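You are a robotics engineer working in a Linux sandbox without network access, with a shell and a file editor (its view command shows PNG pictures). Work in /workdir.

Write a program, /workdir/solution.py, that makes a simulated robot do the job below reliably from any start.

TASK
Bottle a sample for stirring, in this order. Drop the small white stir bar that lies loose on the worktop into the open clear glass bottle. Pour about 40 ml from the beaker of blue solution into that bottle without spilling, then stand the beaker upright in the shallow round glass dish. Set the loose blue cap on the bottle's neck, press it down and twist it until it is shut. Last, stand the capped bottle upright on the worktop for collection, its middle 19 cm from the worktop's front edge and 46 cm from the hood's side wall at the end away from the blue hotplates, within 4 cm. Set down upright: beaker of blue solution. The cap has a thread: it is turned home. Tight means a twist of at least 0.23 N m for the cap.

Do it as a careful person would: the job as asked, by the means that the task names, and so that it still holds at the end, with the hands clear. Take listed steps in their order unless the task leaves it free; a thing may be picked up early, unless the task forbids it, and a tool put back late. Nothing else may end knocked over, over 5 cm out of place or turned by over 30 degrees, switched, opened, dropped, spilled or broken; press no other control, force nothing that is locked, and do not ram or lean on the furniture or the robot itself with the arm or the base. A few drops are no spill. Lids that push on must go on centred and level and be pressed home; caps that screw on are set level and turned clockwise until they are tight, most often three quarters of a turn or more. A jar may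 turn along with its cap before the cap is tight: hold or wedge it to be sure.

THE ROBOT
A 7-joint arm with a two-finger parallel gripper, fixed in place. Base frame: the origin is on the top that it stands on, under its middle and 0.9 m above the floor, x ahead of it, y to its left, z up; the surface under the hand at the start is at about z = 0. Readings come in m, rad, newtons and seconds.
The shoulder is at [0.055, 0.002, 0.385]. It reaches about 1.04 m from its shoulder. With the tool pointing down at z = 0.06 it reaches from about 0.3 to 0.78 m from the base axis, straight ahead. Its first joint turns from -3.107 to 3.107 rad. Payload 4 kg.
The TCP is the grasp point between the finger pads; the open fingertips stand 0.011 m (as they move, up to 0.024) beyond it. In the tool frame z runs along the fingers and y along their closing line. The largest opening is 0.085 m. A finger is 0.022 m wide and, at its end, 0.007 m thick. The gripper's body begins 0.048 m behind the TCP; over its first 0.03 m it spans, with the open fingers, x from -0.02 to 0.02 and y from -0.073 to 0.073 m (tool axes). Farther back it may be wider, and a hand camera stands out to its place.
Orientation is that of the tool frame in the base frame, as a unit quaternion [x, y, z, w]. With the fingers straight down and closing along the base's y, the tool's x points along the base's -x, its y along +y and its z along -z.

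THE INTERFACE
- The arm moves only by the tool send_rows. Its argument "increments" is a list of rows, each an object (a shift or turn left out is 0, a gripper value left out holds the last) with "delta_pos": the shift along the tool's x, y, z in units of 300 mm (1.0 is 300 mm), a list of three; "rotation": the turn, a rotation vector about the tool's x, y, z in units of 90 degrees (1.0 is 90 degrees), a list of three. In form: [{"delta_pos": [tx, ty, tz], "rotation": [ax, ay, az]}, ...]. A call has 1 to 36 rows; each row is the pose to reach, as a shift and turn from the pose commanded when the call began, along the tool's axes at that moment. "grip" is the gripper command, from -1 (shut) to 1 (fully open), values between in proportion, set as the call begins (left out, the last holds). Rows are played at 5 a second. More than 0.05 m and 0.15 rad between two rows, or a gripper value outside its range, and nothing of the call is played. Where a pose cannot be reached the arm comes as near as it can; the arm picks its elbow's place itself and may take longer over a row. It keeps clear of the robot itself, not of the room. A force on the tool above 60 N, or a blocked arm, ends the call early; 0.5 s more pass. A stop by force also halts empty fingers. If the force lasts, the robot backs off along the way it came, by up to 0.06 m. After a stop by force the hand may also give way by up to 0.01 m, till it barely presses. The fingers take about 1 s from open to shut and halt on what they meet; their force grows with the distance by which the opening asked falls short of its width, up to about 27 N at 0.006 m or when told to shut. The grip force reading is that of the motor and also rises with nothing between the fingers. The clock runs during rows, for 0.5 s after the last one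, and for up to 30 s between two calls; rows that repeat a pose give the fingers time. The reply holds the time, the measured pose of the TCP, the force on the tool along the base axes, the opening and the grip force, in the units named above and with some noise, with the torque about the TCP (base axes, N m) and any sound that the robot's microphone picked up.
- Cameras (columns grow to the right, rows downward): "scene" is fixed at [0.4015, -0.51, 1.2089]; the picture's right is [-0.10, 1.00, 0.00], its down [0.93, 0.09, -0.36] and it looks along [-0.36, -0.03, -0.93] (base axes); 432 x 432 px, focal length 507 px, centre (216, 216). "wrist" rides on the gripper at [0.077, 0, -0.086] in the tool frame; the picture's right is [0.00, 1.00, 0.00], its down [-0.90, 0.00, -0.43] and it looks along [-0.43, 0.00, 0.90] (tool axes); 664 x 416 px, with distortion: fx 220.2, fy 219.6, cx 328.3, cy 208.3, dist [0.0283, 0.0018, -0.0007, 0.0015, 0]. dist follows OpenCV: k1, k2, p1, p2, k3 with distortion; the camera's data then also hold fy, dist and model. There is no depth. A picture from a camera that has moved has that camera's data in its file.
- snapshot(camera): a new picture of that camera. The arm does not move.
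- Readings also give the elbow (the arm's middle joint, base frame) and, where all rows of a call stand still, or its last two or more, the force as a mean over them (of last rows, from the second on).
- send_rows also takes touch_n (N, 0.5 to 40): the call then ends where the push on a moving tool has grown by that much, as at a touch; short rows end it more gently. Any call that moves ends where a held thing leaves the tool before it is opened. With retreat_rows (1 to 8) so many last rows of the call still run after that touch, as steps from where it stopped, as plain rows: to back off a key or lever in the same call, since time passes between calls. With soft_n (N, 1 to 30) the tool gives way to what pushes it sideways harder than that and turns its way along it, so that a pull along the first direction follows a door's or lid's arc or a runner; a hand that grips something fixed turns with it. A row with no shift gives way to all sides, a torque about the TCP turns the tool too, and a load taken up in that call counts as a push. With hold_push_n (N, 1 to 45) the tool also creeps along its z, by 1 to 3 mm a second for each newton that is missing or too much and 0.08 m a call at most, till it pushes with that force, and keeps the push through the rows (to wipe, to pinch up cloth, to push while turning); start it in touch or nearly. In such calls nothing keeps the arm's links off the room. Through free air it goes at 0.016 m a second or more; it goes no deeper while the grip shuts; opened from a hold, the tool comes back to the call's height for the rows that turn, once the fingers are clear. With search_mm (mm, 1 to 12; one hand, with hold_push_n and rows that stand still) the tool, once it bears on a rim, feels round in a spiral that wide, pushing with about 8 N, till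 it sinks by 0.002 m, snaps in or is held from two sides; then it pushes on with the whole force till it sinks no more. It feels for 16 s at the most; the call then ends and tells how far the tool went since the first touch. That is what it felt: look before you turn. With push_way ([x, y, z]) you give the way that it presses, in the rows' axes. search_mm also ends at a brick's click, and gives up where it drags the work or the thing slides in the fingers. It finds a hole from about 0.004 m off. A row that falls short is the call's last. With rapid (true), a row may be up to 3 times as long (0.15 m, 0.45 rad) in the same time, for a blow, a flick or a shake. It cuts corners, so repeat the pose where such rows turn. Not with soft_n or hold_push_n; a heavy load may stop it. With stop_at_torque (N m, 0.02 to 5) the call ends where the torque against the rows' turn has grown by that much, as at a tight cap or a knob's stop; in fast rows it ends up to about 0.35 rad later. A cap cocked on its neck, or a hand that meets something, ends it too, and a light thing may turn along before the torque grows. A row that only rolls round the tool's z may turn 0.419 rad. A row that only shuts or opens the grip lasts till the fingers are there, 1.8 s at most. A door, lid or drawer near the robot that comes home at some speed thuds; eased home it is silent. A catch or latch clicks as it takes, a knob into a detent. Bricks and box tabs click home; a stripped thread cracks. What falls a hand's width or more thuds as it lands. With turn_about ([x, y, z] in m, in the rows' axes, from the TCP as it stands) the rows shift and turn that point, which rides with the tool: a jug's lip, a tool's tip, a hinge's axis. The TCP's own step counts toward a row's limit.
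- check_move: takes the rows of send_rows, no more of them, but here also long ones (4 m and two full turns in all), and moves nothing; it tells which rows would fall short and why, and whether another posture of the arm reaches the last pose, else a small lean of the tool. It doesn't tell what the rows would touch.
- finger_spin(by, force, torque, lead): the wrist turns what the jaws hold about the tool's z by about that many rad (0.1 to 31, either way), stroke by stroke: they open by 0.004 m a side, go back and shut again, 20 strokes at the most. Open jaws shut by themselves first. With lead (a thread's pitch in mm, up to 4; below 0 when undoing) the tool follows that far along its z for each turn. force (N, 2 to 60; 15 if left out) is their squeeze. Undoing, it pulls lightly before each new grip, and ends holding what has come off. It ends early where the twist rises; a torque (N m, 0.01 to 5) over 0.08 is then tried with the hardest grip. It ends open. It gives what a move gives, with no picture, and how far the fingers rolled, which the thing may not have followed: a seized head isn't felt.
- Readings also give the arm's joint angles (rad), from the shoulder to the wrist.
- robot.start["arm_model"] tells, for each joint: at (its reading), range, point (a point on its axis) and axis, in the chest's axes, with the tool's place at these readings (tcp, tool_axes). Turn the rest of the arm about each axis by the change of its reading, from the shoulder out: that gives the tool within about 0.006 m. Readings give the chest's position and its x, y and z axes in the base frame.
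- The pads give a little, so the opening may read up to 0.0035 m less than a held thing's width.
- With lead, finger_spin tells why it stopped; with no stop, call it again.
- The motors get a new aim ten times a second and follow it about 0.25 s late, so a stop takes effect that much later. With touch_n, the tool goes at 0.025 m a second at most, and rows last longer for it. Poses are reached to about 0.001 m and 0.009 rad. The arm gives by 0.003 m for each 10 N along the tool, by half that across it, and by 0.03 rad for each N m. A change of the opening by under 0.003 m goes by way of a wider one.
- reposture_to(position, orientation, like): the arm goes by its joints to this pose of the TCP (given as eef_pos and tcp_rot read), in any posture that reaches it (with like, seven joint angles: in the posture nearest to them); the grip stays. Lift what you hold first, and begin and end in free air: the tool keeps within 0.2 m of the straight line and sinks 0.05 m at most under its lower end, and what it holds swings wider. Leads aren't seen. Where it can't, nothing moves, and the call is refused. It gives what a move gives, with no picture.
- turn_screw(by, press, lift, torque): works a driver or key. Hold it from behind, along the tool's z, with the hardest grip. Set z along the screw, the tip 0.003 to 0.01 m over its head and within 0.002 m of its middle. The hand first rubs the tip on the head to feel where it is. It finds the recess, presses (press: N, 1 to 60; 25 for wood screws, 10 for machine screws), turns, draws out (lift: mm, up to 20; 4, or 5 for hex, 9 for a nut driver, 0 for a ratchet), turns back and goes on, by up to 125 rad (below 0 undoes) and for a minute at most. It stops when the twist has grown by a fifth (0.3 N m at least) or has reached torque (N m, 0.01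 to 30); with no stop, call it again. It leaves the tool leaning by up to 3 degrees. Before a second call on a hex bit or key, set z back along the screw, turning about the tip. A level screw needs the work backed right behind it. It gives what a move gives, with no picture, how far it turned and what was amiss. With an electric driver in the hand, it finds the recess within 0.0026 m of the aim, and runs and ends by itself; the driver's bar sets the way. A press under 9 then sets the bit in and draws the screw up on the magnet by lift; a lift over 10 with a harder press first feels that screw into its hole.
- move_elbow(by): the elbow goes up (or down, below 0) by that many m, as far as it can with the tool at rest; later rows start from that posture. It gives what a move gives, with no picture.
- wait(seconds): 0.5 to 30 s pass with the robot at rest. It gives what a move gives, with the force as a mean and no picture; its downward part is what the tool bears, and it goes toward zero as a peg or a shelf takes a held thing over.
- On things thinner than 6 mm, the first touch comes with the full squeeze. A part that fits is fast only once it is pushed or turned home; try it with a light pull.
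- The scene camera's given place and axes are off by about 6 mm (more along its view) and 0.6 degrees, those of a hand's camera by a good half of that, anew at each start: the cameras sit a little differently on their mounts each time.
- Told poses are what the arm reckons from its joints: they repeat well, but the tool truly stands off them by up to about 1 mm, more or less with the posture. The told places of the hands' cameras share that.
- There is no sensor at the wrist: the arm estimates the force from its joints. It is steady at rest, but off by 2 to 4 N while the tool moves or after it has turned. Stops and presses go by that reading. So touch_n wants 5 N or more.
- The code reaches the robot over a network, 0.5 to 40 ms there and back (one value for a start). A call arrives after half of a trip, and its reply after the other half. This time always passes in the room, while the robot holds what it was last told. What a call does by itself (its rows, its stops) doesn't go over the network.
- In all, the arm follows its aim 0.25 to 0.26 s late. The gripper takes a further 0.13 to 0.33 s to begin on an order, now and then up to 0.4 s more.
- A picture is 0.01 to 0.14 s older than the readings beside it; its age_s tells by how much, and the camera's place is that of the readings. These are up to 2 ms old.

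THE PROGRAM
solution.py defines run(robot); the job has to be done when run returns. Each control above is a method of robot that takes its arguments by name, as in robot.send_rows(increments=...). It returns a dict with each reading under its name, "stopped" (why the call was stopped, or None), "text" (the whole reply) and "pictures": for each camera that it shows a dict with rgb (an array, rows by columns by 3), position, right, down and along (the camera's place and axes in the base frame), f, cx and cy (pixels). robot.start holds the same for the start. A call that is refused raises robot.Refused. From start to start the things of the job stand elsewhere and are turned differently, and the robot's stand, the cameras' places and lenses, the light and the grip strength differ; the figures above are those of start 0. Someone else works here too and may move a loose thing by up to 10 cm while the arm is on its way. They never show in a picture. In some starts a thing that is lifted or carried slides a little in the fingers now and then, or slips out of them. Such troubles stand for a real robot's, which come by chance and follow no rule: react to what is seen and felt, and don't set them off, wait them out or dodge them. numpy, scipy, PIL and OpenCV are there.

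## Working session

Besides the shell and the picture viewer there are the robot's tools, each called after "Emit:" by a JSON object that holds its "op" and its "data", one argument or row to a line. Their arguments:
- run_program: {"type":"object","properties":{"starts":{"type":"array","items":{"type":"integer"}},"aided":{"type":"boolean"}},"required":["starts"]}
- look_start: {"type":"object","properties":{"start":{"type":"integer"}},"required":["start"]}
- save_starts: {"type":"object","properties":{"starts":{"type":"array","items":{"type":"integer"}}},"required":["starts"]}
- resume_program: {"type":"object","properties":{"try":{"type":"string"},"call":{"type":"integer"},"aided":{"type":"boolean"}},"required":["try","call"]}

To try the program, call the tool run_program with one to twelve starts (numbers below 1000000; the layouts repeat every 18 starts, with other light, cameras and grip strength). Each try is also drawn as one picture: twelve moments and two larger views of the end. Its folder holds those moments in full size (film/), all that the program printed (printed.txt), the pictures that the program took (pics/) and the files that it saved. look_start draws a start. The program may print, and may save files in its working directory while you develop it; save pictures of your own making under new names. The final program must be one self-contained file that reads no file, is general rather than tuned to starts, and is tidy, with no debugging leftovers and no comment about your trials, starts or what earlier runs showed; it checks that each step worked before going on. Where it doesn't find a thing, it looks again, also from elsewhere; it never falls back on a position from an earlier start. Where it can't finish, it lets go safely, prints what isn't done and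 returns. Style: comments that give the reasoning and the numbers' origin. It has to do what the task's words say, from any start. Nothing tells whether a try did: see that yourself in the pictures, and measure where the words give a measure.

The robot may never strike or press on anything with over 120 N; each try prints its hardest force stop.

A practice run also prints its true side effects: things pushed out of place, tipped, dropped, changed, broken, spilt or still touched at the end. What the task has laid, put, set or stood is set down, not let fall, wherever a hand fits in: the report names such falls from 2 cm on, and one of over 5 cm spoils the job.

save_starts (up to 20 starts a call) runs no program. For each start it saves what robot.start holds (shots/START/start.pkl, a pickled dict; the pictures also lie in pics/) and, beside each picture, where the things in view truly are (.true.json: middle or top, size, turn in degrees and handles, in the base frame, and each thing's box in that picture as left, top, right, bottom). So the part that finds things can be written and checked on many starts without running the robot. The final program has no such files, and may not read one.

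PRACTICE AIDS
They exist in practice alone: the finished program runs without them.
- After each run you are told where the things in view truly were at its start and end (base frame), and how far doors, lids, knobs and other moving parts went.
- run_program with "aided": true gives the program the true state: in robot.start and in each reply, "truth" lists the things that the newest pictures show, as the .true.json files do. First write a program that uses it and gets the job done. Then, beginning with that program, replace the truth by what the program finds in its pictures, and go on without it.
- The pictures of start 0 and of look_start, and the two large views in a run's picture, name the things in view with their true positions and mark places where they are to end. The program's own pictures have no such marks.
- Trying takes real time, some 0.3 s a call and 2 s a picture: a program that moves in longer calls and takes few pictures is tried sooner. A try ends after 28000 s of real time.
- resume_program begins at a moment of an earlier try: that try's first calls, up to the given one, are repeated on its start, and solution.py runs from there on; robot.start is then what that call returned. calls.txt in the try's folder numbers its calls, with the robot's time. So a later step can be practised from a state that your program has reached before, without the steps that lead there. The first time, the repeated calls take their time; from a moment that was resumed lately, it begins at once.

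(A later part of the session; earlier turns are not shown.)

```bash
cd /workdir && cat src/p2_view.py src/p3_find.py
```

```text
# ---------------------------------------------------------------- pictures

class View:
    """A wrist picture with its camera in the hood frame. mount holds the shift (m) and
    turn (rad), in the camera's own axes, by which its told place is off; all views share it."""

    def __init__(self, picture, frame, mount, tool, gap, load=NOTHING):
        self.rgb = picture['rgb'].astype(np.float32) + 8
        self.grey = np.log(self.rgb.mean(2))
        self.told = (frame @ np.array(picture['position']),
                     frame @ np.column_stack([picture[k] for k in ('right', 'down', 'along')]))
        self.matrix = np.array([[picture['f'], 0, picture['cx']],
                                [0, picture.get('fy', picture['f']), picture['cy']], [0, 0, 1.0]])
        self.dist = np.array(picture.get('dist', np.zeros(5)), float)
        self.mount, self.tool = mount, tool
        self.open = self.past_hand(gap, load)
        # The worktop's colour takes the camera's colour cast out of what counts as blue.
        floor = grid(-0.08, 0.14, 0.25, 1.0, 0.0, 0.01)
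        colours = self.sample(self.rgb, floor)[self.sees(floor)]
        self.worktop = np.median(colours if len(colours) > 20 else self.rgb[self.open > 0], 0)
        self.white = np.log(self.rgb[..., 2])
        self.blue = np.log(self.rgb[..., 2] / self.rgb[..., 0] * self.worktop[0] / self.worktop[2])

    def camera(self, mount=None):
        mount = self.mount if mount is None else mount
        return self.told[0] + self.told[1] @ mount[:3], self.told[1] @ turn(mount[3:])

    def project(self, p):
        position, axes = self.camera()
        x, y, depth = (axes.T @ (p - position).reshape(-1, 3).T).astype(np.float32)
        depth = np.maximum(depth, 1e-3)
        x, y = np.clip(x / depth, -3, 3), np.clip(y / depth, -3, 3)
        k1, k2, p1, p2, k3 = self.dist.tolist()
        (fx, _, cx), (_, fy, cy), _ = self.matrix.tolist()
        r = x * x + y * y
        g = 1 + r * (k1 + r * (k2 + r * k3))
        x, y = x * g + 2 * p1 * x * y + p2 * (r + 2 * x * x), y * g + p1 * (r + 2 * y * y) + 2 * p2 * x * y
        return np.stack([fx * x + cx, fy * y + cy], -1).reshape(p.shape[:-1] + (2,))

    def rays(self, pixels):
        """Directions through pixels, in the camera's axes."""
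        flat = cv2.undistortPoints(np.array(pixels, float).reshape(-1, 1, 2), self.matrix, self.dist)[:, 0]
        return np.c_[flat, np.ones(len(flat))]

    def onto(self, rays, point, normal=UP, mount=None):
        """Where rays meet the plane through point."""
        position, axes = self.camera(mount)
        d = rays @ axes.T
        return position + d * ((point - position) @ normal / (d @ normal))[:, None]

    def sample(self, image, p):
        return cv2.remap(image, self.project(p), None, cv2.INTER_LINEAR, borderMode=cv2.BORDER_CONSTANT)

    def sees(self, p):
        return self.sample(self.open, p) > 0.99

    def past_hand(self, gap, load):
        """1 where the room is in view, 0 where fingers, linkage, palm or the thing held are."""
        tip, half = finger_tip(gap), gap / 2
        parts = [[(x, y, z) for x in (-0.037, 0.037) for y in (-0.04, 0.04) for z in (-0.075, -0.06)]]
        # Pad, finger and knuckle of one side: half their width, and their corners as (y, z).
        links = [(0.011, [(half, tip), (half + 0.007, tip), (half, tip - 0.04), (half + 0.01, tip - 0.04)]),
                 (0.014, [(half + 0.008, tip - 0.02), (half + 0.004, tip - 0.05), (half + 0.03, tip - 0.046)]),
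                 (0.02, [(half, tip - 0.046), (half + 0.012, tip - 0.046), (0.003, -0.078), (0.022, -0.078)]),
                 (0.009, [(half + 0.02, tip - 0.048), (half + 0.031, tip - 0.048), (0.03, -0.078), (0.075, -0.078)])]
        parts += [[(i * width, side * y, z) for i in (-1, 1) for y, z in corners]
                  for side in (-1, 1) for width, corners in links]
        mask = np.ones(self.grey.shape, np.uint8)
        for corners in parts + ([load] if len(load) else []):
            self.blank(mask, np.array(corners) @ self.tool[1].T + self.tool[0])
        return cv2.erode(mask, np.ones((9, 9), np.uint8)).astype(np.float32)

    def blank(self, mask, corners):
        cv2.fillConvexPoly(mask, cv2.convexHull(self.project(corners).astype(np.int32)), 0)


def grid(x0, x1, y0, y1, z, cell):
    """Points of a level plane, indexed [x, y]."""
    x, y = np.meshgrid(np.arange(x0, x1, cell), np.arange(y0, y1, cell), indexing='ij')
    return np.stack([x, y, np.full_like(x, z)], -1)


def around(centre, reach):
    return centre[0] - reach, centre[0] + reach, centre[1] - reach, centre[1] + reach


# Seen from above, a glass rim is a dark ring: its radius, its height over the worktop, the
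# width of its line, and the contrast (log of brightness) that the line has at the least.
Ring = namedtuple('Ring', 'radius top width contrast')
RINGS = {'bottle': Ring(0.0170, 0.138, 0.003, 0.45),
         'beaker': Ring(0.0270, 0.077, 0.002, 0.18),
         'dish': Ring(0.0431, 0.0155, 0.001, 0.06)}
# The cap's top is so high on the worktop, loose on the neck, and screwed home.
CAP_RADIUS, CAP_TOP, LOOSE_TOP, HOME_TOP = 0.0226, 0.027, 0.147, 0.143
BAR_LENGTH, BAR_RADIUS = 0.033, 0.005

Sighting = namedtuple('Sighting', 'view centre score rays angle', defaults=(None, 0.0))
ROUND = np.linspace(0, 2 * np.pi, 90, endpoint=False)


def circle(centre, radii, axes=np.eye(3)):
    """Points round a centre, indexed [angle, radius]."""
    spokes = np.cos(ROUND)[:, None] * axes[:, 0] + np.sin(ROUND)[:, None] * axes[:, 1]
    return centre + spokes[:, None] * np.asarray(radii)[..., None]


def annulus(inner, outer, cell):
    n = int(outer / cell) + 1
    r = np.hypot(*np.mgrid[-n:n + 1, -n:n + 1]) * cell
    kernel = ((r >= inner) & (r <= outer)).astype(np.float32)
    return kernel / kernel.sum()


def masked_mean(image, seen, kernel, least=0.5):
    part = cv2.filter2D(seen, -1, kernel, borderType=cv2.BORDER_CONSTANT)
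    total = cv2.filter2D(image * seen, -1, kernel, borderType=cv2.BORDER_CONSTANT)
    return np.where(part > least, total / np.maximum(part, least), np.nan)


def peaks(score, least, count, apart):
    score = np.nan_to_num(score, nan=-1)
    spots = np.argwhere((score == ndimage.maximum_filter(score, apart)) & (score > least))
    return [tuple(i) for i in sorted(spots, key=lambda i: -score[tuple(i)])[:count]]


def trace_ring(view, centre, ring, band, axes=np.eye(3)):
    """Along each spoke, the darkest line within band of the ring: its radius and its
    contrast, which is nan where the spoke is hidden."""
    pixel = np.linalg.norm(centre - view.camera()[0]) / view.matrix[0, 0]
    width, step = max(ring.width, 1.6 * pixel), pixel / 3
    offsets = np.arange(-band - 2 * width, band + 2 * width, step)
    spokes = circle(centre, ring.radius + offsets, axes)
    grey = ndimage.uniform_filter1d(view.sample(view.grey, spokes), int(width / step) | 1, axis=1)
    flank = int(round(1.1 * width / step))
    dark = np.minimum(np.roll(grey, flank, 1), np.roll(grey, -flank, 1)) - grey
    dark[:, np.abs(offsets) > band] = -1
    contrast, place = dark.max(1), offsets[dark.argmax(1)]
    weight = np.maximum(dark - 0.5 * contrast[:, None], 0) * (np.abs(offsets - place[:, None]) < width) + 1e-9
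    radii = ring.radius + (weight * offsets).sum(1) / weight.sum(1)
    return radii, np.where(view.sees(spokes).all(1), contrast, np.nan)


def fit_ring(view, centre, ring, axes=np.eye(3), band=0.004, loose=0.01, least=0.5):
    """The ring nearest to centre, or None. Its size tells its distance; loose is how far
    (m, one sigma) it may lie off the plane through centre."""
    guess, normal = centre, axes[:, 2]
    pixel = np.linalg.norm(centre - view.camera()[0]) / view.matrix[0, 0]
    noise = max(0.0004, 0.45 * pixel)
    for reach in (band, 0.002):
        radii, contrast = trace_ring(view, centre, ring, reach, axes)
        seen, good = np.isfinite(contrast), np.nan_to_num(contrast) > 0.4 * ring.contrast
        if seen.mean() < least or good.sum() < 0.5 * seen.sum():
            return None
        rays = view.rays(view.project(circle(centre, radii[:, None], axes)[good, 0]))

        def misfit(c):
            off = np.linalg.norm(view.onto(rays, c, normal) - c, axis=1) - ring.radius
            return np.r_[off / noise, 3 * (c - guess) @ normal / loose]

        fit = optimize.least_squares(misfit, centre, loss='cauchy', x_scale=0.001, max_nfev=15)
        centre, inside = fit.x, np.abs(fit.fun[:-1]) < 2
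    strength = min(1.0, np.median(contrast[seen]) / ring.contrast)
    return Sighting(view, centre, inside.sum() / seen.sum() * strength ** 2, rays[inside])


def ring_sightings(view, name, area):
    ring, cell = RINGS[name], 0.0015
    plane = grid(*area, ring.top, cell)
    seen = view.sees(plane).astype(np.float32)
    lines = cv2.morphologyEx(view.sample(view.grey, plane), cv2.MORPH_BLACKHAT, np.ones((5, 5), np.uint8))
    lines = np.minimum(lines / (1.5 * ring.contrast), 1)
    on, inner, outer = (masked_mean(lines, seen, annulus(r - 0.0015, r + 0.0015, cell))
                        for r in ring.radius + np.array([0, -0.006, 0.006]))
    found = []
    for spot in peaks(on - (inner + outer) / 2, 0.12, 4, 9):
        sighting = fit_ring(view, plane[spot], ring)
        if sighting and sighting.score > 0.42 and abs(sighting.centre[2] - ring.top) < 0.015:
            # The known height tells the distance better than the ring's size in one picture.
            ray = (sighting.centre - view.camera()[0]) @ view.camera()[1]
            found.append(sighting._replace(centre=view.onto(ray[None], UP * ring.top)[0]))
    return found


def spout_evidence(sighting, axes=np.eye(3)):
    """For each direction, how far the beaker's rim bulges there (the spout stands out by 4.5 mm)."""
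    ring = RINGS['beaker']
    radii, contrast = trace_ring(sighting.view, sighting.centre, ring._replace(radius=ring.radius + 0.002),
                                 0.004, axes)
    good = np.nan_to_num(contrast) > 0.4 * ring.contrast
    bulge = np.where(good, radii - np.median(radii[good]), 0) if good.any() else np.zeros(len(ROUND))
    return (ndimage.gaussian_filter1d(bulge, 2, mode='wrap') - ndimage.gaussian_filter1d(bulge, 12, mode='wrap'))


def blue_outline(view, centre, radii, level, axes=np.eye(3)):
    """Rays to where, going outward along each spoke, the blue ends."""
    spokes = circle(centre, radii, axes)
    blue = view.sample(view.blue, spokes)
    edge = (blue[:, :-1] > level) & (blue[:, 1:] <= level) & (view.sees(spokes)[:, 1:])
    rows = np.flatnonzero(edge.any(1))
    last = edge.shape[1] - 1 - edge[rows, ::-1].argmax(1)
    share = (blue[rows, last] - level) / (blue[rows, last] - blue[rows, last + 1])
    points = spokes[rows, last] + share[:, None] * (spokes[rows, last + 1] - spokes[rows, last])
    return view.rays(view.project(points)) if len(rows) else np.zeros((0, 3))


def cap_sightings(view, area, top=CAP_TOP):
    """Blue patches whose outline is that of an upright cylinder of the cap's size."""
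    cell = 0.002
    plane = grid(*area, top, cell)
    seen = view.sees(plane).astype(np.float32)
    blue = (view.sample(view.blue, plane) > 0.3).astype(np.float32)
    score = (masked_mean(blue, seen, annulus(0, 0.02, cell), 0.6)
             - 0.7 * masked_mean(blue, seen, annulus(0.025, 0.033, cell), 0.3))
    found = []
    for spot in peaks(ndimage.gaussian_filter(np.nan_to_num(score), 1), 0.5, 3, 15):
        rays = blue_outline(view, plane[spot], np.arange(0.012, 0.042, 0.0005), 0.33)
        if len(rays) < 45:
            continue
        upper, lower = view.onto(rays, UP * top)[:, :2], view.onto(rays, UP * (top - 0.023))[:, :2]

        def misfit(xy):
            way = lower - upper
            share = np.clip(((xy - upper) * way).sum(1) / (way * way).sum(1), 0, 1)
            return (np.linalg.norm(upper + share[:, None] * way - xy, axis=1) - CAP_RADIUS) / 0.0007

        fit = optimize.least_squares(misfit, plane[spot][:2], loss='cauchy', x_scale=0.001, max_nfev=15)
        centre = at(fit.x, top)
        # The solution is much darker than the cap's top.
        face = np.median(view.sample(view.rgb[..., 2], circle(centre, [0.012])))
        score = (np.abs(fit.fun) < 2).mean() * min(1.0, face / view.worktop[2] / 0.75) ** 2
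        if score > 0.55:
            found.append(Sighting(view, centre, score, rays))
    return found


def bar_template(angle, cell):
    """The bar from above: a bright capsule in a narrow shadow."""
    n = int(0.022 / cell)
    x, y = np.mgrid[-n:n + 1, -n:n + 1] * cell
    along, across = x * np.cos(angle) + y * np.sin(angle), y * np.cos(angle) - x * np.sin(angle)
    out = np.hypot(np.maximum(np.abs(along) - BAR_LENGTH / 2 + BAR_RADIUS, 0), across) - BAR_RADIUS
    return np.interp(out, [-0.0025, 0.0008, 0.006], [1, -0.5, 0]).astype(np.float32)


def bar_match(view, area, cell, angles, darkest):
    """Correlation of the plane at the bar's height with the bar at each angle, indexed [angle, x, y].
    White shows best against the cream worktop in the blue channel; slow changes of light are taken out."""
    plane, window = grid(*area, 0.007, cell), (int(0.025 / cell) | 1,) * 2
    white = view.sample(view.white, plane)
    for _ in range(2):
        white = np.maximum(white, cv2.blur(white, window) - darkest)
    white -= cv2.blur(white, window)
    n = int(0.022 / cell)
    match = np.array([cv2.matchTemplate(white, bar_template(a, cell), cv2.TM_CCOEFF_NORMED) for a in angles])
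    return match * ndimage.minimum_filter(view.sees(plane), n + 1)[n:-n, n:-n], plane[n:-n, n:-n]


def bar_sightings(view, area, darkest=9.0):
    """Lines count as no darker than darkest (log of brightness), which helps among the bottle's black rims."""
    coarse = rad(np.arange(0, 180, 15))
    match, plane = bar_match(view, np.add(area, [-0.022, 0.022, -0.022, 0.022]), 0.002, coarse, darkest)
    found = []
    for spot in peaks(match.max(0), 0.45, 4, 15):
        angles = coarse[match[:, spot[0], spot[1]].argmax()] + rad(np.arange(-12, 13, 2))
        fine, points = bar_match(view, around(plane[spot], 0.026), 0.0005, angles, darkest)
        i, x, y = np.unravel_index(fine.argmax(), fine.shape)
        centre = points[x, y]
        # The bar is white, no duller than the bare worktop round it, and unlike a gleam
        # along the worktop's lip it stops short at both ends.
        middle, ring = circle(centre, [0.002]), circle(centre, [0.024])
        level, bare = np.median(view.sample(view.white, middle)), np.median(view.sample(view.white, ring))
        ends = view.sample(view.white, centre + np.multiply.outer([[-0.0115, -0.0195], [0.0115, 0.0195]],
                                                                  heading(angles[i])))
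        if (fine.max() > 0.5 and level > bare - 0.02 and bare > np.log(view.worktop[2]) - 0.4
                and (ends[:, 0] - ends[:, 1]).min() > 0.04 and -0.05 < np.median(view.sample(view.blue, middle)) < 0.3):
            found.append(Sighting(view, centre, min(1.0, fine.max() / 0.8) ** 2, None, angles[i]))
    return found


def sightings(view, name, area, capped_top):
    if name == 'cap':
        return cap_sightings(view, area)
    if name == 'capped':
        return cap_sightings(view, area, capped_top)
    if name == 'bar':
        return bar_sightings(view, area)
    found = ring_sightings(view, name, area)
    if name == 'beaker':
        # Of all beakers, the one with blue below its rim.
        found = [s for s in found if view.sample(view.blue, circle(at(s.centre, 0.02), [0.008, 0.016])).mean() > 0.15]
    return found


def agreeing(found, views, within):
    """The sightings of the place that most views agree on; a view that shows
    the place with nothing there counts against it."""
    best, best_score = [], 0.0
    for s in found:
        group = [max(near, key=lambda t: t.score) for v in views
                 if (near := [t for t in found if t.view is v and np.linalg.norm(t.centre - s.centre) < within])]
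        showing = sum(bool(v.sees(circle(s.centre, [0.03])).all()) for v in views if all(t.view is not v for t in group))
        score = sum(t.score for t in group) - 0.25 * showing
        if len(group) >= 2 and score > best_score:
            best, best_score = group, score
    return best


def calibrate(mount, groups):
    """Fits the camera's mount and the rings' centres to all sightings. The mount is known to
    about 3 mm (6 along the view) and 0.35 degrees; one sighting is worth three points of 0.3 mm."""
    centres = np.array([np.mean([s.centre for s in group], 0) for _, group in groups])

    def misfit(x):
        out = [x[:6] / [0.003, 0.003, 0.006, 0.006, 0.006, 0.006]]
        for (name, group), centre in zip(groups, x[6:].reshape(-1, 3)):
            out.append([(centre[2] - RINGS[name].top) / 0.0015])
            for s in group:
                off = np.linalg.norm(s.view.onto(s.rays, centre, UP, x[:6]) - centre, axis=1) - RINGS[name].radius
                out.append(np.arcsinh(off / 0.0007) * 0.7 / 0.3 * np.sqrt(3 / len(off)))
        return np.concatenate(out)

    x = optimize.least_squares(misfit, np.r_[mount, centres.ravel()], x_scale=0.001, max_nfev=20).x
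    mount[:] = x[:6]
    return x[6:].reshape(-1, 3)


def strongest_step(profile, width):
    """Index and size of the greatest rise from one stretch of a profile to the next."""
    mean = np.convolve(profile, np.ones(width) / width, 'valid')
    rise = np.nan_to_num(mean[width:] - mean[:-width], nan=-9)
    return rise.argmax() + width, rise.max()


def median_where_seen(view, image, plane, axis):
    seen = view.sees(plane)
    values = np.ma.median(np.ma.array(view.sample(image, plane), mask=~seen), axis).filled(np.nan)
    return np.where(seen.sum(axis) >= 12, values, np.nan)


def front_edge(views):
    """x of the step from the dull floor up to the bright worktop, or None."""
    found = []
    for view in views:
        for y in (0.3, 0.5, 0.7):
            plane = grid(-0.4, 0.0, y, y + 0.2, 0.0, 0.002)
            i, rise = strongest_step(median_where_seen(view, view.grey, plane, 1), 6)
            if rise > 0.15:
                found.append(plane[i, 0, 0])
    if len(found) < 3 or np.median(np.abs(found - np.median(found))) > 0.01:
        return None
    # The edge is rounded, so that what shows of it ends some 5 mm short.
    return np.median(found) - 0.005


def side_wall(views, front):
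    """y of the step from the cream worktop to the grey wall, or None.
    A cream bead 15 mm high runs along the wall's foot."""
    best = None, 0.04
    for view in views:
        plane = grid(front + 0.08, front + 0.28, 0.8, 1.35, 0.015, 0.002)
        i, rise = strongest_step(median_where_seen(view, view.blue, plane, 0), 15)
        if rise > best[1]:
            best = plane[0, i, 1], rise
    return best[0]



def outline(name):
    """Points on a thing's outline, in its own frame: origin under its middle, x toward the spout or along the bar."""
    if name == 'bar':
        return np.array([(x, y, z) for x in (-0.0165, 0.0165) for y in (-0.005, 0.005) for z in (0, 0.01)])
    floors = [0] + [top for _, top in BODIES[name]]
    return np.concatenate([circle(UP * z, [radius])[::6, 0] for floor, (radius, top) in zip(floors, BODIES[name])
                           for z in np.linspace(floor, top, 3)])


def clutter_points(views, places, front):
    """Points that fill the other glassware and tools behind the job's things. A cell of 4 mm is kept
    if every view shows it on a dark line (a glass rim), or every view in a colour unlike the worktop's."""
    cell = 0.004
    cells = np.mgrid[front + 0.3:front + 0.52:cell, 0.1:1.0:cell, 0.015:0.165:cell].astype(np.float32)
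    p = cells.reshape(3, -1).T
    alive, votes, left = np.full(len(p), 3, np.uint8), np.zeros(len(p), int), np.arange(len(p))
    for view in views:
        lines = cv2.morphologyEx(view.grey, cv2.MORPH_BLACKHAT, np.ones((7, 7), np.uint8)) > 0.11
        colour = np.log(view.rgb / view.worktop)
        solid = (np.ptp(colour, axis=2) > 0.16) | (colour.mean(2) < -0.55)
        marks = (cv2.dilate(lines.astype(np.uint8), np.ones((5, 5), np.uint8))
                 + 2 * cv2.dilate(solid.astype(np.uint8), np.ones((3, 3), np.uint8)))
        telling = (view.open > 0).astype(np.uint8)
        for name, place in places.items():
            view.blank(telling, outline(name) * 1.1 + at(place, 0))
        pixels = np.round(view.project(p[left])).astype(int)
        inside = (pixels >= 0).all(1) & (pixels < marks.shape[::-1]).all(1)
        u, v = pixels[inside].T
        told = left[inside][telling[v, u] > 0]
        alive[told] &= marks[v, u][telling[v, u] > 0]
        votes[told] += 1
        left = left[alive[left] > 0]
    kept = ((alive > 0) & (votes >= 3)).reshape(cells.shape[1:])
    labels, _ = ndimage.label(kept, np.ones((3, 3, 3)))
    kept &= np.bincount(labels.ravel())[labels] >= 8
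    # Clear walls don't show, so all below a rim is filled in, widening by 1 in 5 like a conical flask.
    height = (kept * cells[2]).max(2)
    r = np.hypot(*np.mgrid[-7:8, -7:8]) * cell
    height = ndimage.grey_dilation(height, structure=-5 * r, mode='constant')
    for name, place in places.items():
        height[np.hypot(cells[0, ..., 0] - place[0], cells[1, ..., 0] - place[1]) < BODIES[name][0][0] + 0.008] = 0
    return p[(cells[2] <= height[..., None]).ravel()]


# The beaker inside: its radius and depth, and its spout's tip in its own frame.
BORE, DEPTH, LIP = 0.0265, 0.074, np.array([0.031, 0.0, 0.076])


def fit_circle(view, rays, centre, radius, normal=UP):
    """Centre of the circle of a known radius through the rays, and how far each passes outside it."""
    fit = optimize.least_squares(
        lambda c: (np.linalg.norm(view.onto(rays, c, normal) - c, axis=1) - radius) / 0.0004,
        centre, loss='cauchy', x_scale=0.001, max_nfev=30)
    return fit.x, fit.fun * 0.0004


def held_rim(view, centre, axes):
    """Centre of the held beaker's rim and its bulge along each spoke. The beaker may have slid, so the
    dark ring is sought first. Its outer edge lies against the black fingers, so the inner one is traced,
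    half a millimetre inside the bore. It is blurred by 0.6 mm, since a sharp camera shows a thin second line there."""
    near = centre + np.mgrid[-8:9, -8:9, -20:7:2].reshape(3, -1).T * 0.001 @ axes.T
    inside, on = (view.sample(view.grey, near[:, None] + circle(0, [r], axes)[:, 0]).mean(1) for r in (0.0235, 0.027))
    centre, radii = near[(inside - on).argmax()], np.arange(0.0225, 0.0315, 0.0001)
    for _ in range(2):
        grey = ndimage.gaussian_filter1d(np.exp(view.sample(view.grey, circle(centre, radii, axes))), 6, axis=1)
        darkest = grey.min(1, keepdims=True)
        edge = radii[(grey < darkest + 0.18 * (grey[:, :1] - darkest)).argmax(1)]
        rays = view.rays(view.project(circle(centre, edge[:, None], axes)[:, 0]))
        centre, bulge = fit_circle(view, rays, centre, BORE - 0.0005, axes[:, 2])
    return centre, bulge


def held_surface(view, rim):
    """Centre of the solution's surface in the held beaker, or None; its size in the picture tells its depth.
    Shallow solution is paler, so the edge is put at a share of the blue just inside it."""
    centre, level = rim - UP * 0.045, 0.3
    for _ in range(3):
        rays = blue_outline(view, centre, np.arange(0.014, 0.034, 0.0003), level)
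        if len(rays) < 45:
            return None
        centre, off = fit_circle(view, rays, centre, BORE)
        level = 0.35 * np.median(view.sample(view.blue, circle(centre, [BORE - 0.001])))
    return centre if (np.abs(off) < 0.0008).mean() > 0.5 else None


def tilt_that_keeps(ml):
    """The tilt at which the beaker holds just so much: the cylinder's part below a level through the lip."""
    x, tilts = np.linspace(-BORE, BORE, 200), rad(np.arange(85, 30, -0.5))
    depth = np.maximum(DEPTH - np.outer(np.tan(tilts), BORE - x), 0)
    return np.interp(ml, 1e6 * (x[1] - x[0]) * depth @ (2 * np.sqrt(BORE ** 2 - x ** 2)), tilts)
```

```bash
cd /workdir && cat src/p4_hand.py
```

```text
# ---------------------------------------------------------------- finding, taking and setting down

# At this TCP height the beaker, which hangs 45 mm lower, passes over bottle and flask.
HOVER = 0.215
AREA = (-0.15, 0.27, 0.15, 1.04)

# Camera place, azimuth and lean (degrees) of pictures that show each part of the worktop from three sides or more.
SURVEY = [((0.0, 0.42, 0.35), 90, 15), ((0.13, 0.36, 0.36), 20, 20), ((-0.06, 0.52, 0.34), 30, 20),
          ((0.16, 0.58, 0.36), 40, 20), ((0.0, 0.72, 0.34), 70, 25), ((0.03, 0.8, 0.33), 100, 40),
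          ((0.2, 0.76, 0.35), 90, 35), ((0.24, 0.66, 0.37), 130, 30), ((0.1, 0.62, 0.33), 150, 30),
          ((0.25, 0.48, 0.38), 165, 15), ((0.23, 0.3, 0.38), 160, 12), ((0.1, 0.42, 0.33), 180, 25)]

# The opening that each thing gives in the fingers, and the opening to come down over it with.
WIDTH = {'bar': 0.010, 'beaker': 0.055, 'cap': 0.046, 'capped': 0.046}
OPENING = {'bar': 0.03, 'beaker': 0.085, 'cap': 0.066, 'capped': 0.066}

# A thing in the hand and its pose in the tool frame.
Hold = namedtuple('Hold', 'name pose')
# One way to do a step: its poses, the first and last in free air; the things that it is meant to come
# close to; how much margin (m) it has to gain to be preferred to the usual way; and the hold after it.
Move = namedtuple('Move', 'poses skip cost hold azimuth')


def camera_at(position, axes):
    return np.array(position) - axes @ CAMERA, axes


def facing(point, axes):
    """The pose at hover height that shows a point 14 degrees off the tool's z, just clear of fingers and load."""
    ray = axes @ [-0.24, 0, 0.97]
    return camera_at(point + ray * (HOVER + (axes @ CAMERA)[2] - point[2]) / ray[2], axes)


def holding_at(hold, position, axes):
    """The tool pose that puts the held thing's own frame there."""
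    return compose((position, axes), inverse(hold.pose))


def standing(hold, place, floor, azimuth):
    return holding_at(hold, at(place, floor), turn(UP * azimuth))


def stand_move(hold, place, floor, azimuth, skip, cost):
    pose = standing(hold, place, floor, azimuth)
    return Move([raised(pose, HOVER), pose, raised(pose, HOVER)], skip, cost, None, azimuth)


def load_of(hold):
    return outline(hold.name) @ hold.pose[1].T + hold.pose[0] if hold else NOTHING


class Worker:
    """Keeps track of where the things stand, and picks them up and sets them down."""

    def __init__(self, robot):
        # The hood frame has x toward the hood's back and y along it, away from the robot. The stand
        # faces one way or the other; the scene camera hangs in front of the sash.
        side = -np.sign(robot.start['pictures']['scene']['position'][0])
        self.robot, self.frame = robot, np.diag([side, side, 1.0])
        self.room = Room(self.frame)
        self.arm = Arm(robot, self.frame, self.room)
        self.places, self.angles = self.room.places, {}
        self.mount = np.zeros(6)
        self.capped_top = LOOSE_TOP
        self.hold = self.taken_from = self.goal = None

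    def look(self):
        picture = self.robot.snapshot(camera='wrist')['pictures']['wrist']
        return View(picture, self.frame, self.mount, self.arm.pose, self.arm.gap, load_of(self.hold))

    def sightings(self, view, name, area):
        """Without those on other glassware, whose rims and gleams can look alike."""
        clutter = self.room.clutter
        return [s for s in sightings(view, name, area, self.capped_top)
                if clutter is None or clutter.query(at(s.centre, 0.015))[0] > 0.004]

    def sight(self, view, name, within=0.006):
        """The sighting of a thing at its known place, or None."""
        place = self.places[name]
        near = [s for s in self.sightings(view, name, around(place, 0.07)) if apart(s.centre, place) < within]
        return max(near, key=lambda s: s.score, default=None)

    def settle(self, name, group):
        """Takes a thing's place, and the way its length or its spout points, from agreeing sightings."""
        weights = np.array([s.score / np.sum((s.centre - s.view.camera()[0]) ** 2) for s in group]) ** 2
        self.places[name] = np.average([s.centre for s in group], 0, weights)
        if name == 'bar':
            self.angles[name] = np.angle(weights @ [np.exp(2j * s.angle) for s in group]) / 2
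        if name == 'beaker':
            self.angles[name] = ROUND[np.argmax(weights @ [spout_evidence(s) for s in group])]

    def survey(self, names, shift):
        """Goes over the worktop with an empty hand and finds the things named; returns the pictures.
        A later round is shifted, so that what a gleam or a finger hid comes into view."""
        self.places.clear()
        views = []
        for position, azimuth, lean in SURVEY:
            if self.arm.travel(camera_at(position + shift, tool_axes(rad(azimuth), rad(lean)))):
                views.append(self.look())

        def group(name, area):
            found = [s for view in views for s in self.sightings(view, name, area)]
            return agreeing(found, views, 0.012 if name in RINGS else 0.007)

        rings = [(name, found) for name in names if name in RINGS and (found := group(name, AREA))]
        if len(rings) == len(RINGS):
            calibrate(self.mount, rings)
        areas = {name: around(found[0].centre, 0.075) for name, found in rings}
        for name in names:
            if found := group(name, areas.get(name, AREA)):
                self.settle(name, found)
        return views

    def measure_room(self, views):
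        """Finds the edges that the task measures from, and the other things on the worktop."""
        front = front_edge(views)
        wall = side_wall(views, front) if front else None
        if not wall:
            raise Trouble("the worktop's front edge or the side wall was not seen")
        self.room.front, self.room.wall = front, wall
        self.room.clutter = cKDTree(clutter_points(views, self.places, front))
        self.goal = np.array([front + 0.19, wall - 0.46, 0.0])

    def seek(self, name):
        """Looks for a thing from several places round where it was: it may have been moved by 10 cm."""
        place, views, found, group = self.places[name], [], [], []
        self.carry(raised(self.arm.aim, max(HOVER, self.arm.aim[0][2])))
        for dx, dy in ((0, 0), (0, 1), (1, 0), (0, -1), (-1, 0), (1, 1), (1, -1), (-1, -1), (-1, 1)):
            pose = shifted(facing(place + 0.07 * np.array([dx, dy, 0]), self.arm.aim[1]), UP * 0.02)
            if len(group) < 3 and self.is_clear(pose):
                self.carry(pose)
                views.append(self.look())
                found += self.sightings(views[-1], name, around(place, 0.17))
                group = agreeing(found, views, 0.007)
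        if not group:
            raise Trouble(f'the {name} is not where it was')
        self.settle(name, group)

    def undisturbed(self, target):
        """Looks whether all stands as the plan has it, and refines the target's place. What seems
        gone or shows up elsewhere is sought. False if something has moved."""
        pose, before = self.arm.aim, dict(self.places)
        view = self.look()
        for name, place in before.items():
            found = self.sightings(view, name, around(place, 0.15))
            # Seen at a slant, each millimetre of error in a thing's height shifts it by as much.
            distance = apart(place, view.camera()[0])
            near = [s for s in found if apart(s.centre, place) < 0.006 + 0.03 * distance * (name != target)]
            if near and name == target:
                self.places[name] = max(near, key=lambda s: s.score).centre
            elif not near:
                in_plain_view = (name in ('bottle', 'beaker') and distance < 0.12
                                 and view.sees(circle(place, [0.035])).all())
                if name == target or in_plain_view or any(s.score > 0.75 for s in found):
                    self.seek(name)
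        if any(apart(self.places[name], place) > 0.006 for name, place in before.items()):
            return False
        if self.arm.aim is not pose:
            self.carry(pose)
        return True

    def is_clear(self, pose):
        rows = line(self.arm.aim, pose)
        return min(self.arm.rate(self.arm.q[None], rows)[0][0],
                   self.room.hand(rows, self.arm.gap, (), load_of(self.hold))) >= LEAST_MARGIN

    def plan(self, *stages):
        """Picks one move of each stage so that arm, hand and load keep clear all the way; a stage lists
        its moves for a given hold. An empty hand may begin in any posture, a load goes by straight rows.
        Returns the first move and all rows, or None."""
        arm = self.arm
        best, best_merit = None, -1.0

        def extend(moves, rows, q, margins, hold):
            nonlocal best, best_merit
            cost = sum(move.cost for move in moves)
            if len(moves) == len(stages):
                margin = margins.max() if self.hold else min(margins.max(), arm.route(rows[0], rows[1:])[0])
                if margin >= LEAST_MARGIN and margin - cost > best_merit:
                    best, best_merit = (moves[0], rows), margin - cost
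                return
            for move in sorted(stages[len(moves)](hold), key=lambda m: m.cost):
                needed = max(LEAST_MARGIN, best_merit + cost + move.cost + 0.001)
                if needed > margins.max():
                    return
                name, load = (hold or move.hold).name, load_of(hold)
                way = [move.poses[0]]
                if hold:
                    last = rows[-1] if rows else arm.aim
                    way = polyline([last, raised(last, max(last[0][2], way[0][0][2])), way[0]], 0.04, 0.2)
                own = polyline(move.poses, 0.04, 0.2)
                # Places are known to 2 mm, so the hand needs 6 mm less margin than the arm's rough outline.
                clear = 0.006 + self.room.hand(own, OPENING[name], move.skip + (name,), load)
                if clear < needed or 0.006 + self.room.hand(way, WIDTH[name], (name,), load) < needed:
                    continue
                start = arm.kin.postures(way[0]) if q is None else q
                if len(start):
                    rated, end = arm.rate(start, way + own)
                    rated = np.minimum(np.minimum(rated, margins), clear)
                    if rated.max() >= needed:
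                        extend(moves + [move], rows + way + own, end[rated >= needed], rated[rated >= needed], move.hold)

        extend([], [], arm.q[None] if self.hold else None, np.array([GOOD_MARGIN]), self.hold)
        return best

    def grasp(self, name, tool, angle, cost):
        """The move that takes a thing with the tool in this pose; its own x then points along angle."""
        hold = Hold(name, compose(inverse(tool), (at(self.places[name], 0), turn(UP * angle))))
        return Move([raised(tool, HOVER), tool, raised(tool, HOVER)], (), cost, hold, angle)

    def has_hold(self):
        return self.hold is not None and abs(self.arm.gap - WIDTH[self.hold.name]) < 0.005

    def carry(self, *poses, step=0.02):
        """Goes straight through the poses, and checks that nothing was met and the load is still there."""
        stopped = self.arm.play(polyline((self.arm.aim,) + poses, step, 0.1) + [poses[-1]])
        if stopped:
            raise Trouble(f'the arm was stopped: {stopped}')
        if self.hold and not self.has_hold():
            raise Trouble(f'the {self.hold.name} has left the fingers')

    def approach(self, name, *stages):
        """Brings the open hand over a thing, by a move of the first stage from which the later stages can follow,
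        and returns that move; None if there is no clear way. It looks from above, and again just over the thing."""
        for attempt in range(5):
            plan = self.plan(*stages)
            if not plan:
                return None
            (move, rows), planned = plan, self.places[name]
            if not self.arm.travel(rows[0], rows[1:]):
                raise Trouble(f'there is no safe way over the {name}')
            self.arm.grip(OPENING[name])
            if not self.undisturbed(name):
                continue
            self.carry(shifted(move.poses[1], at(self.places[name] - planned, min(0.06, 0.205 - move.poses[1][0][2]))))
            if sighting := self.sight(self.look(), name):
                self.places[name] = sighting.centre
            elif attempt < 2:
                self.seek(name)
                continue
            return move._replace(poses=[shifted(pose, at(self.places[name] - planned, 0)) for pose in move.poses])
        raise Trouble(f'the {name} did not stay in one place')

    def take(self, name, *stages):
        """Grips a thing; False if there is no clear way."""
        move = self.approach(name, *stages)
        if not move:
            return False
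        if self.feel_down(move.poses[1], 10) > 0.003:
            raise Trouble(f'the fingers met something on the way down to the {name}')
        self.arm.grip(0)
        self.hold, self.taken_from = move.hold, self.places.pop(name)
        if not self.has_hold():
            raise Trouble(f'the fingers shut to {self.arm.gap * 1000:.0f} mm, which is not the {name}')
        return True

    def bring(self, target, *stages):
        """Carries the load to the first pose of a move of the first stage, from where the target is
        in view, and returns that move."""
        for _ in range(4):
            plan = self.plan(*stages)
            if not plan:
                raise Trouble(f'there is no clear way to the {target} with the {self.hold.name}')
            self.carry(plan[0].poses[0])
            if self.undisturbed(target):
                return plan[0]
        raise Trouble(f'the {target} did not stay in one place')

    def feel_down(self, pose, newtons, beyond=0.0):
        """Goes down to a pose, or so far beyond, until the hand bears on something; returns how high over
        the pose that is. The force reading wanders in motion, so an early stop counts only if it repeats."""
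        arm, last = self.arm, np.inf
        end = shifted(pose, -UP * beyond)
        for _ in range(6):
            stopped = arm.play(line(arm.aim, end, 0.002 if beyond else 0.005) + [end], touch_n=newtons)
            height = arm.pose[0][2] - pose[0][2]
            if not stopped or height < 0.002 or abs(height - last) < 0.0015:
                break
            last = height
            arm.go(at(pose[0], arm.pose[0][2] + 0.003), pose[1])
        return height

    def lower(self, pose):
        """Brings the load down until it bears; the last 25 mm go by touch, in case it has slid in the fingers."""
        self.carry(raised(pose, max(self.arm.aim[0][2], pose[0][2] + 0.012)))
        self.carry(raised(pose, min(self.arm.aim[0][2], pose[0][2] + 0.025)))
        height = self.feel_down(pose, 6, 0.012)
        if not self.has_hold():
            raise Trouble(f'the {self.hold.name} has left the fingers')
        return height

    def release(self):
        """Lets go of the load where it stands and rises."""
        name, (position, axes) = self.hold.name, compose(self.arm.pose, self.hold.pose)
        self.arm.grip(OPENING[name])
        self.places[name], self.angles[name] = at(position, self.taken_from[2]), azimuth_of(axes[:, 0])
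        self.hold = None
        self.carry(raised(self.arm.aim, HOVER))

    def free_places(self, name, near, count):
        """Places on the flat of the worktop, 5 cm apart and nearest first, where a thing has 18 mm of room all round."""
        points = grid(self.room.front + 0.1, self.room.front + 0.3, 0.36, self.room.wall - 0.2, 0.01, 0.015)
        points = np.vstack([at(near, 0.01), points.reshape(-1, 3)])
        points = points[self.room.loose(points, (name,)) > BODIES[name][0][0] + 0.018]
        places = []
        for point in sorted(points, key=lambda p: apart(p, near)):
            if all(apart(point, place) > 0.05 for place in places):
                places.append(point)
        return places[:count]

    def standings(self, hold, place, floor, skip=(), cost=0.0):
        """Moves that stand the load on a place from above, turned any way."""
        for azimuth in rad(np.arange(0, 360, 30)):
            swing = abs(wrap(azimuth - azimuth_of(self.arm.aim[1] @ hold.pose[1][:, 0])))
            yield stand_move(hold, place, floor, azimuth, skip, cost + 0.0005 * swing)

    def empty_hand(self):
        """Stands what is still in the fingers on a free place, and rises."""
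        self.arm.aim = self.arm.pose
        if self.has_hold():
            name = self.hold.name
            if compose(self.arm.pose, self.hold.pose)[0][2] > 0.02:
                self.carry(raised(self.arm.aim, HOVER))
                plan = self.plan(lambda hold: [
                    move for i, place in enumerate(self.free_places(name, self.taken_from, 6))
                    for move in self.standings(hold, place, 0, cost=0.001 * i)])
                if not plan:
                    raise Trouble(f'there is no free place for the {name}')
                self.carry(plan[0].poses[0])
                self.lower(plan[0].poses[1])
            else:
                self.feel_down(shifted(self.arm.aim, -UP * compose(self.arm.pose, self.hold.pose)[0][2]), 6, 0.012)
            self.release()
        self.hold = None
        self.carry(raised(self.arm.aim, max(HOVER, self.arm.aim[0][2])))
        self.arm.grip(0.085)
```

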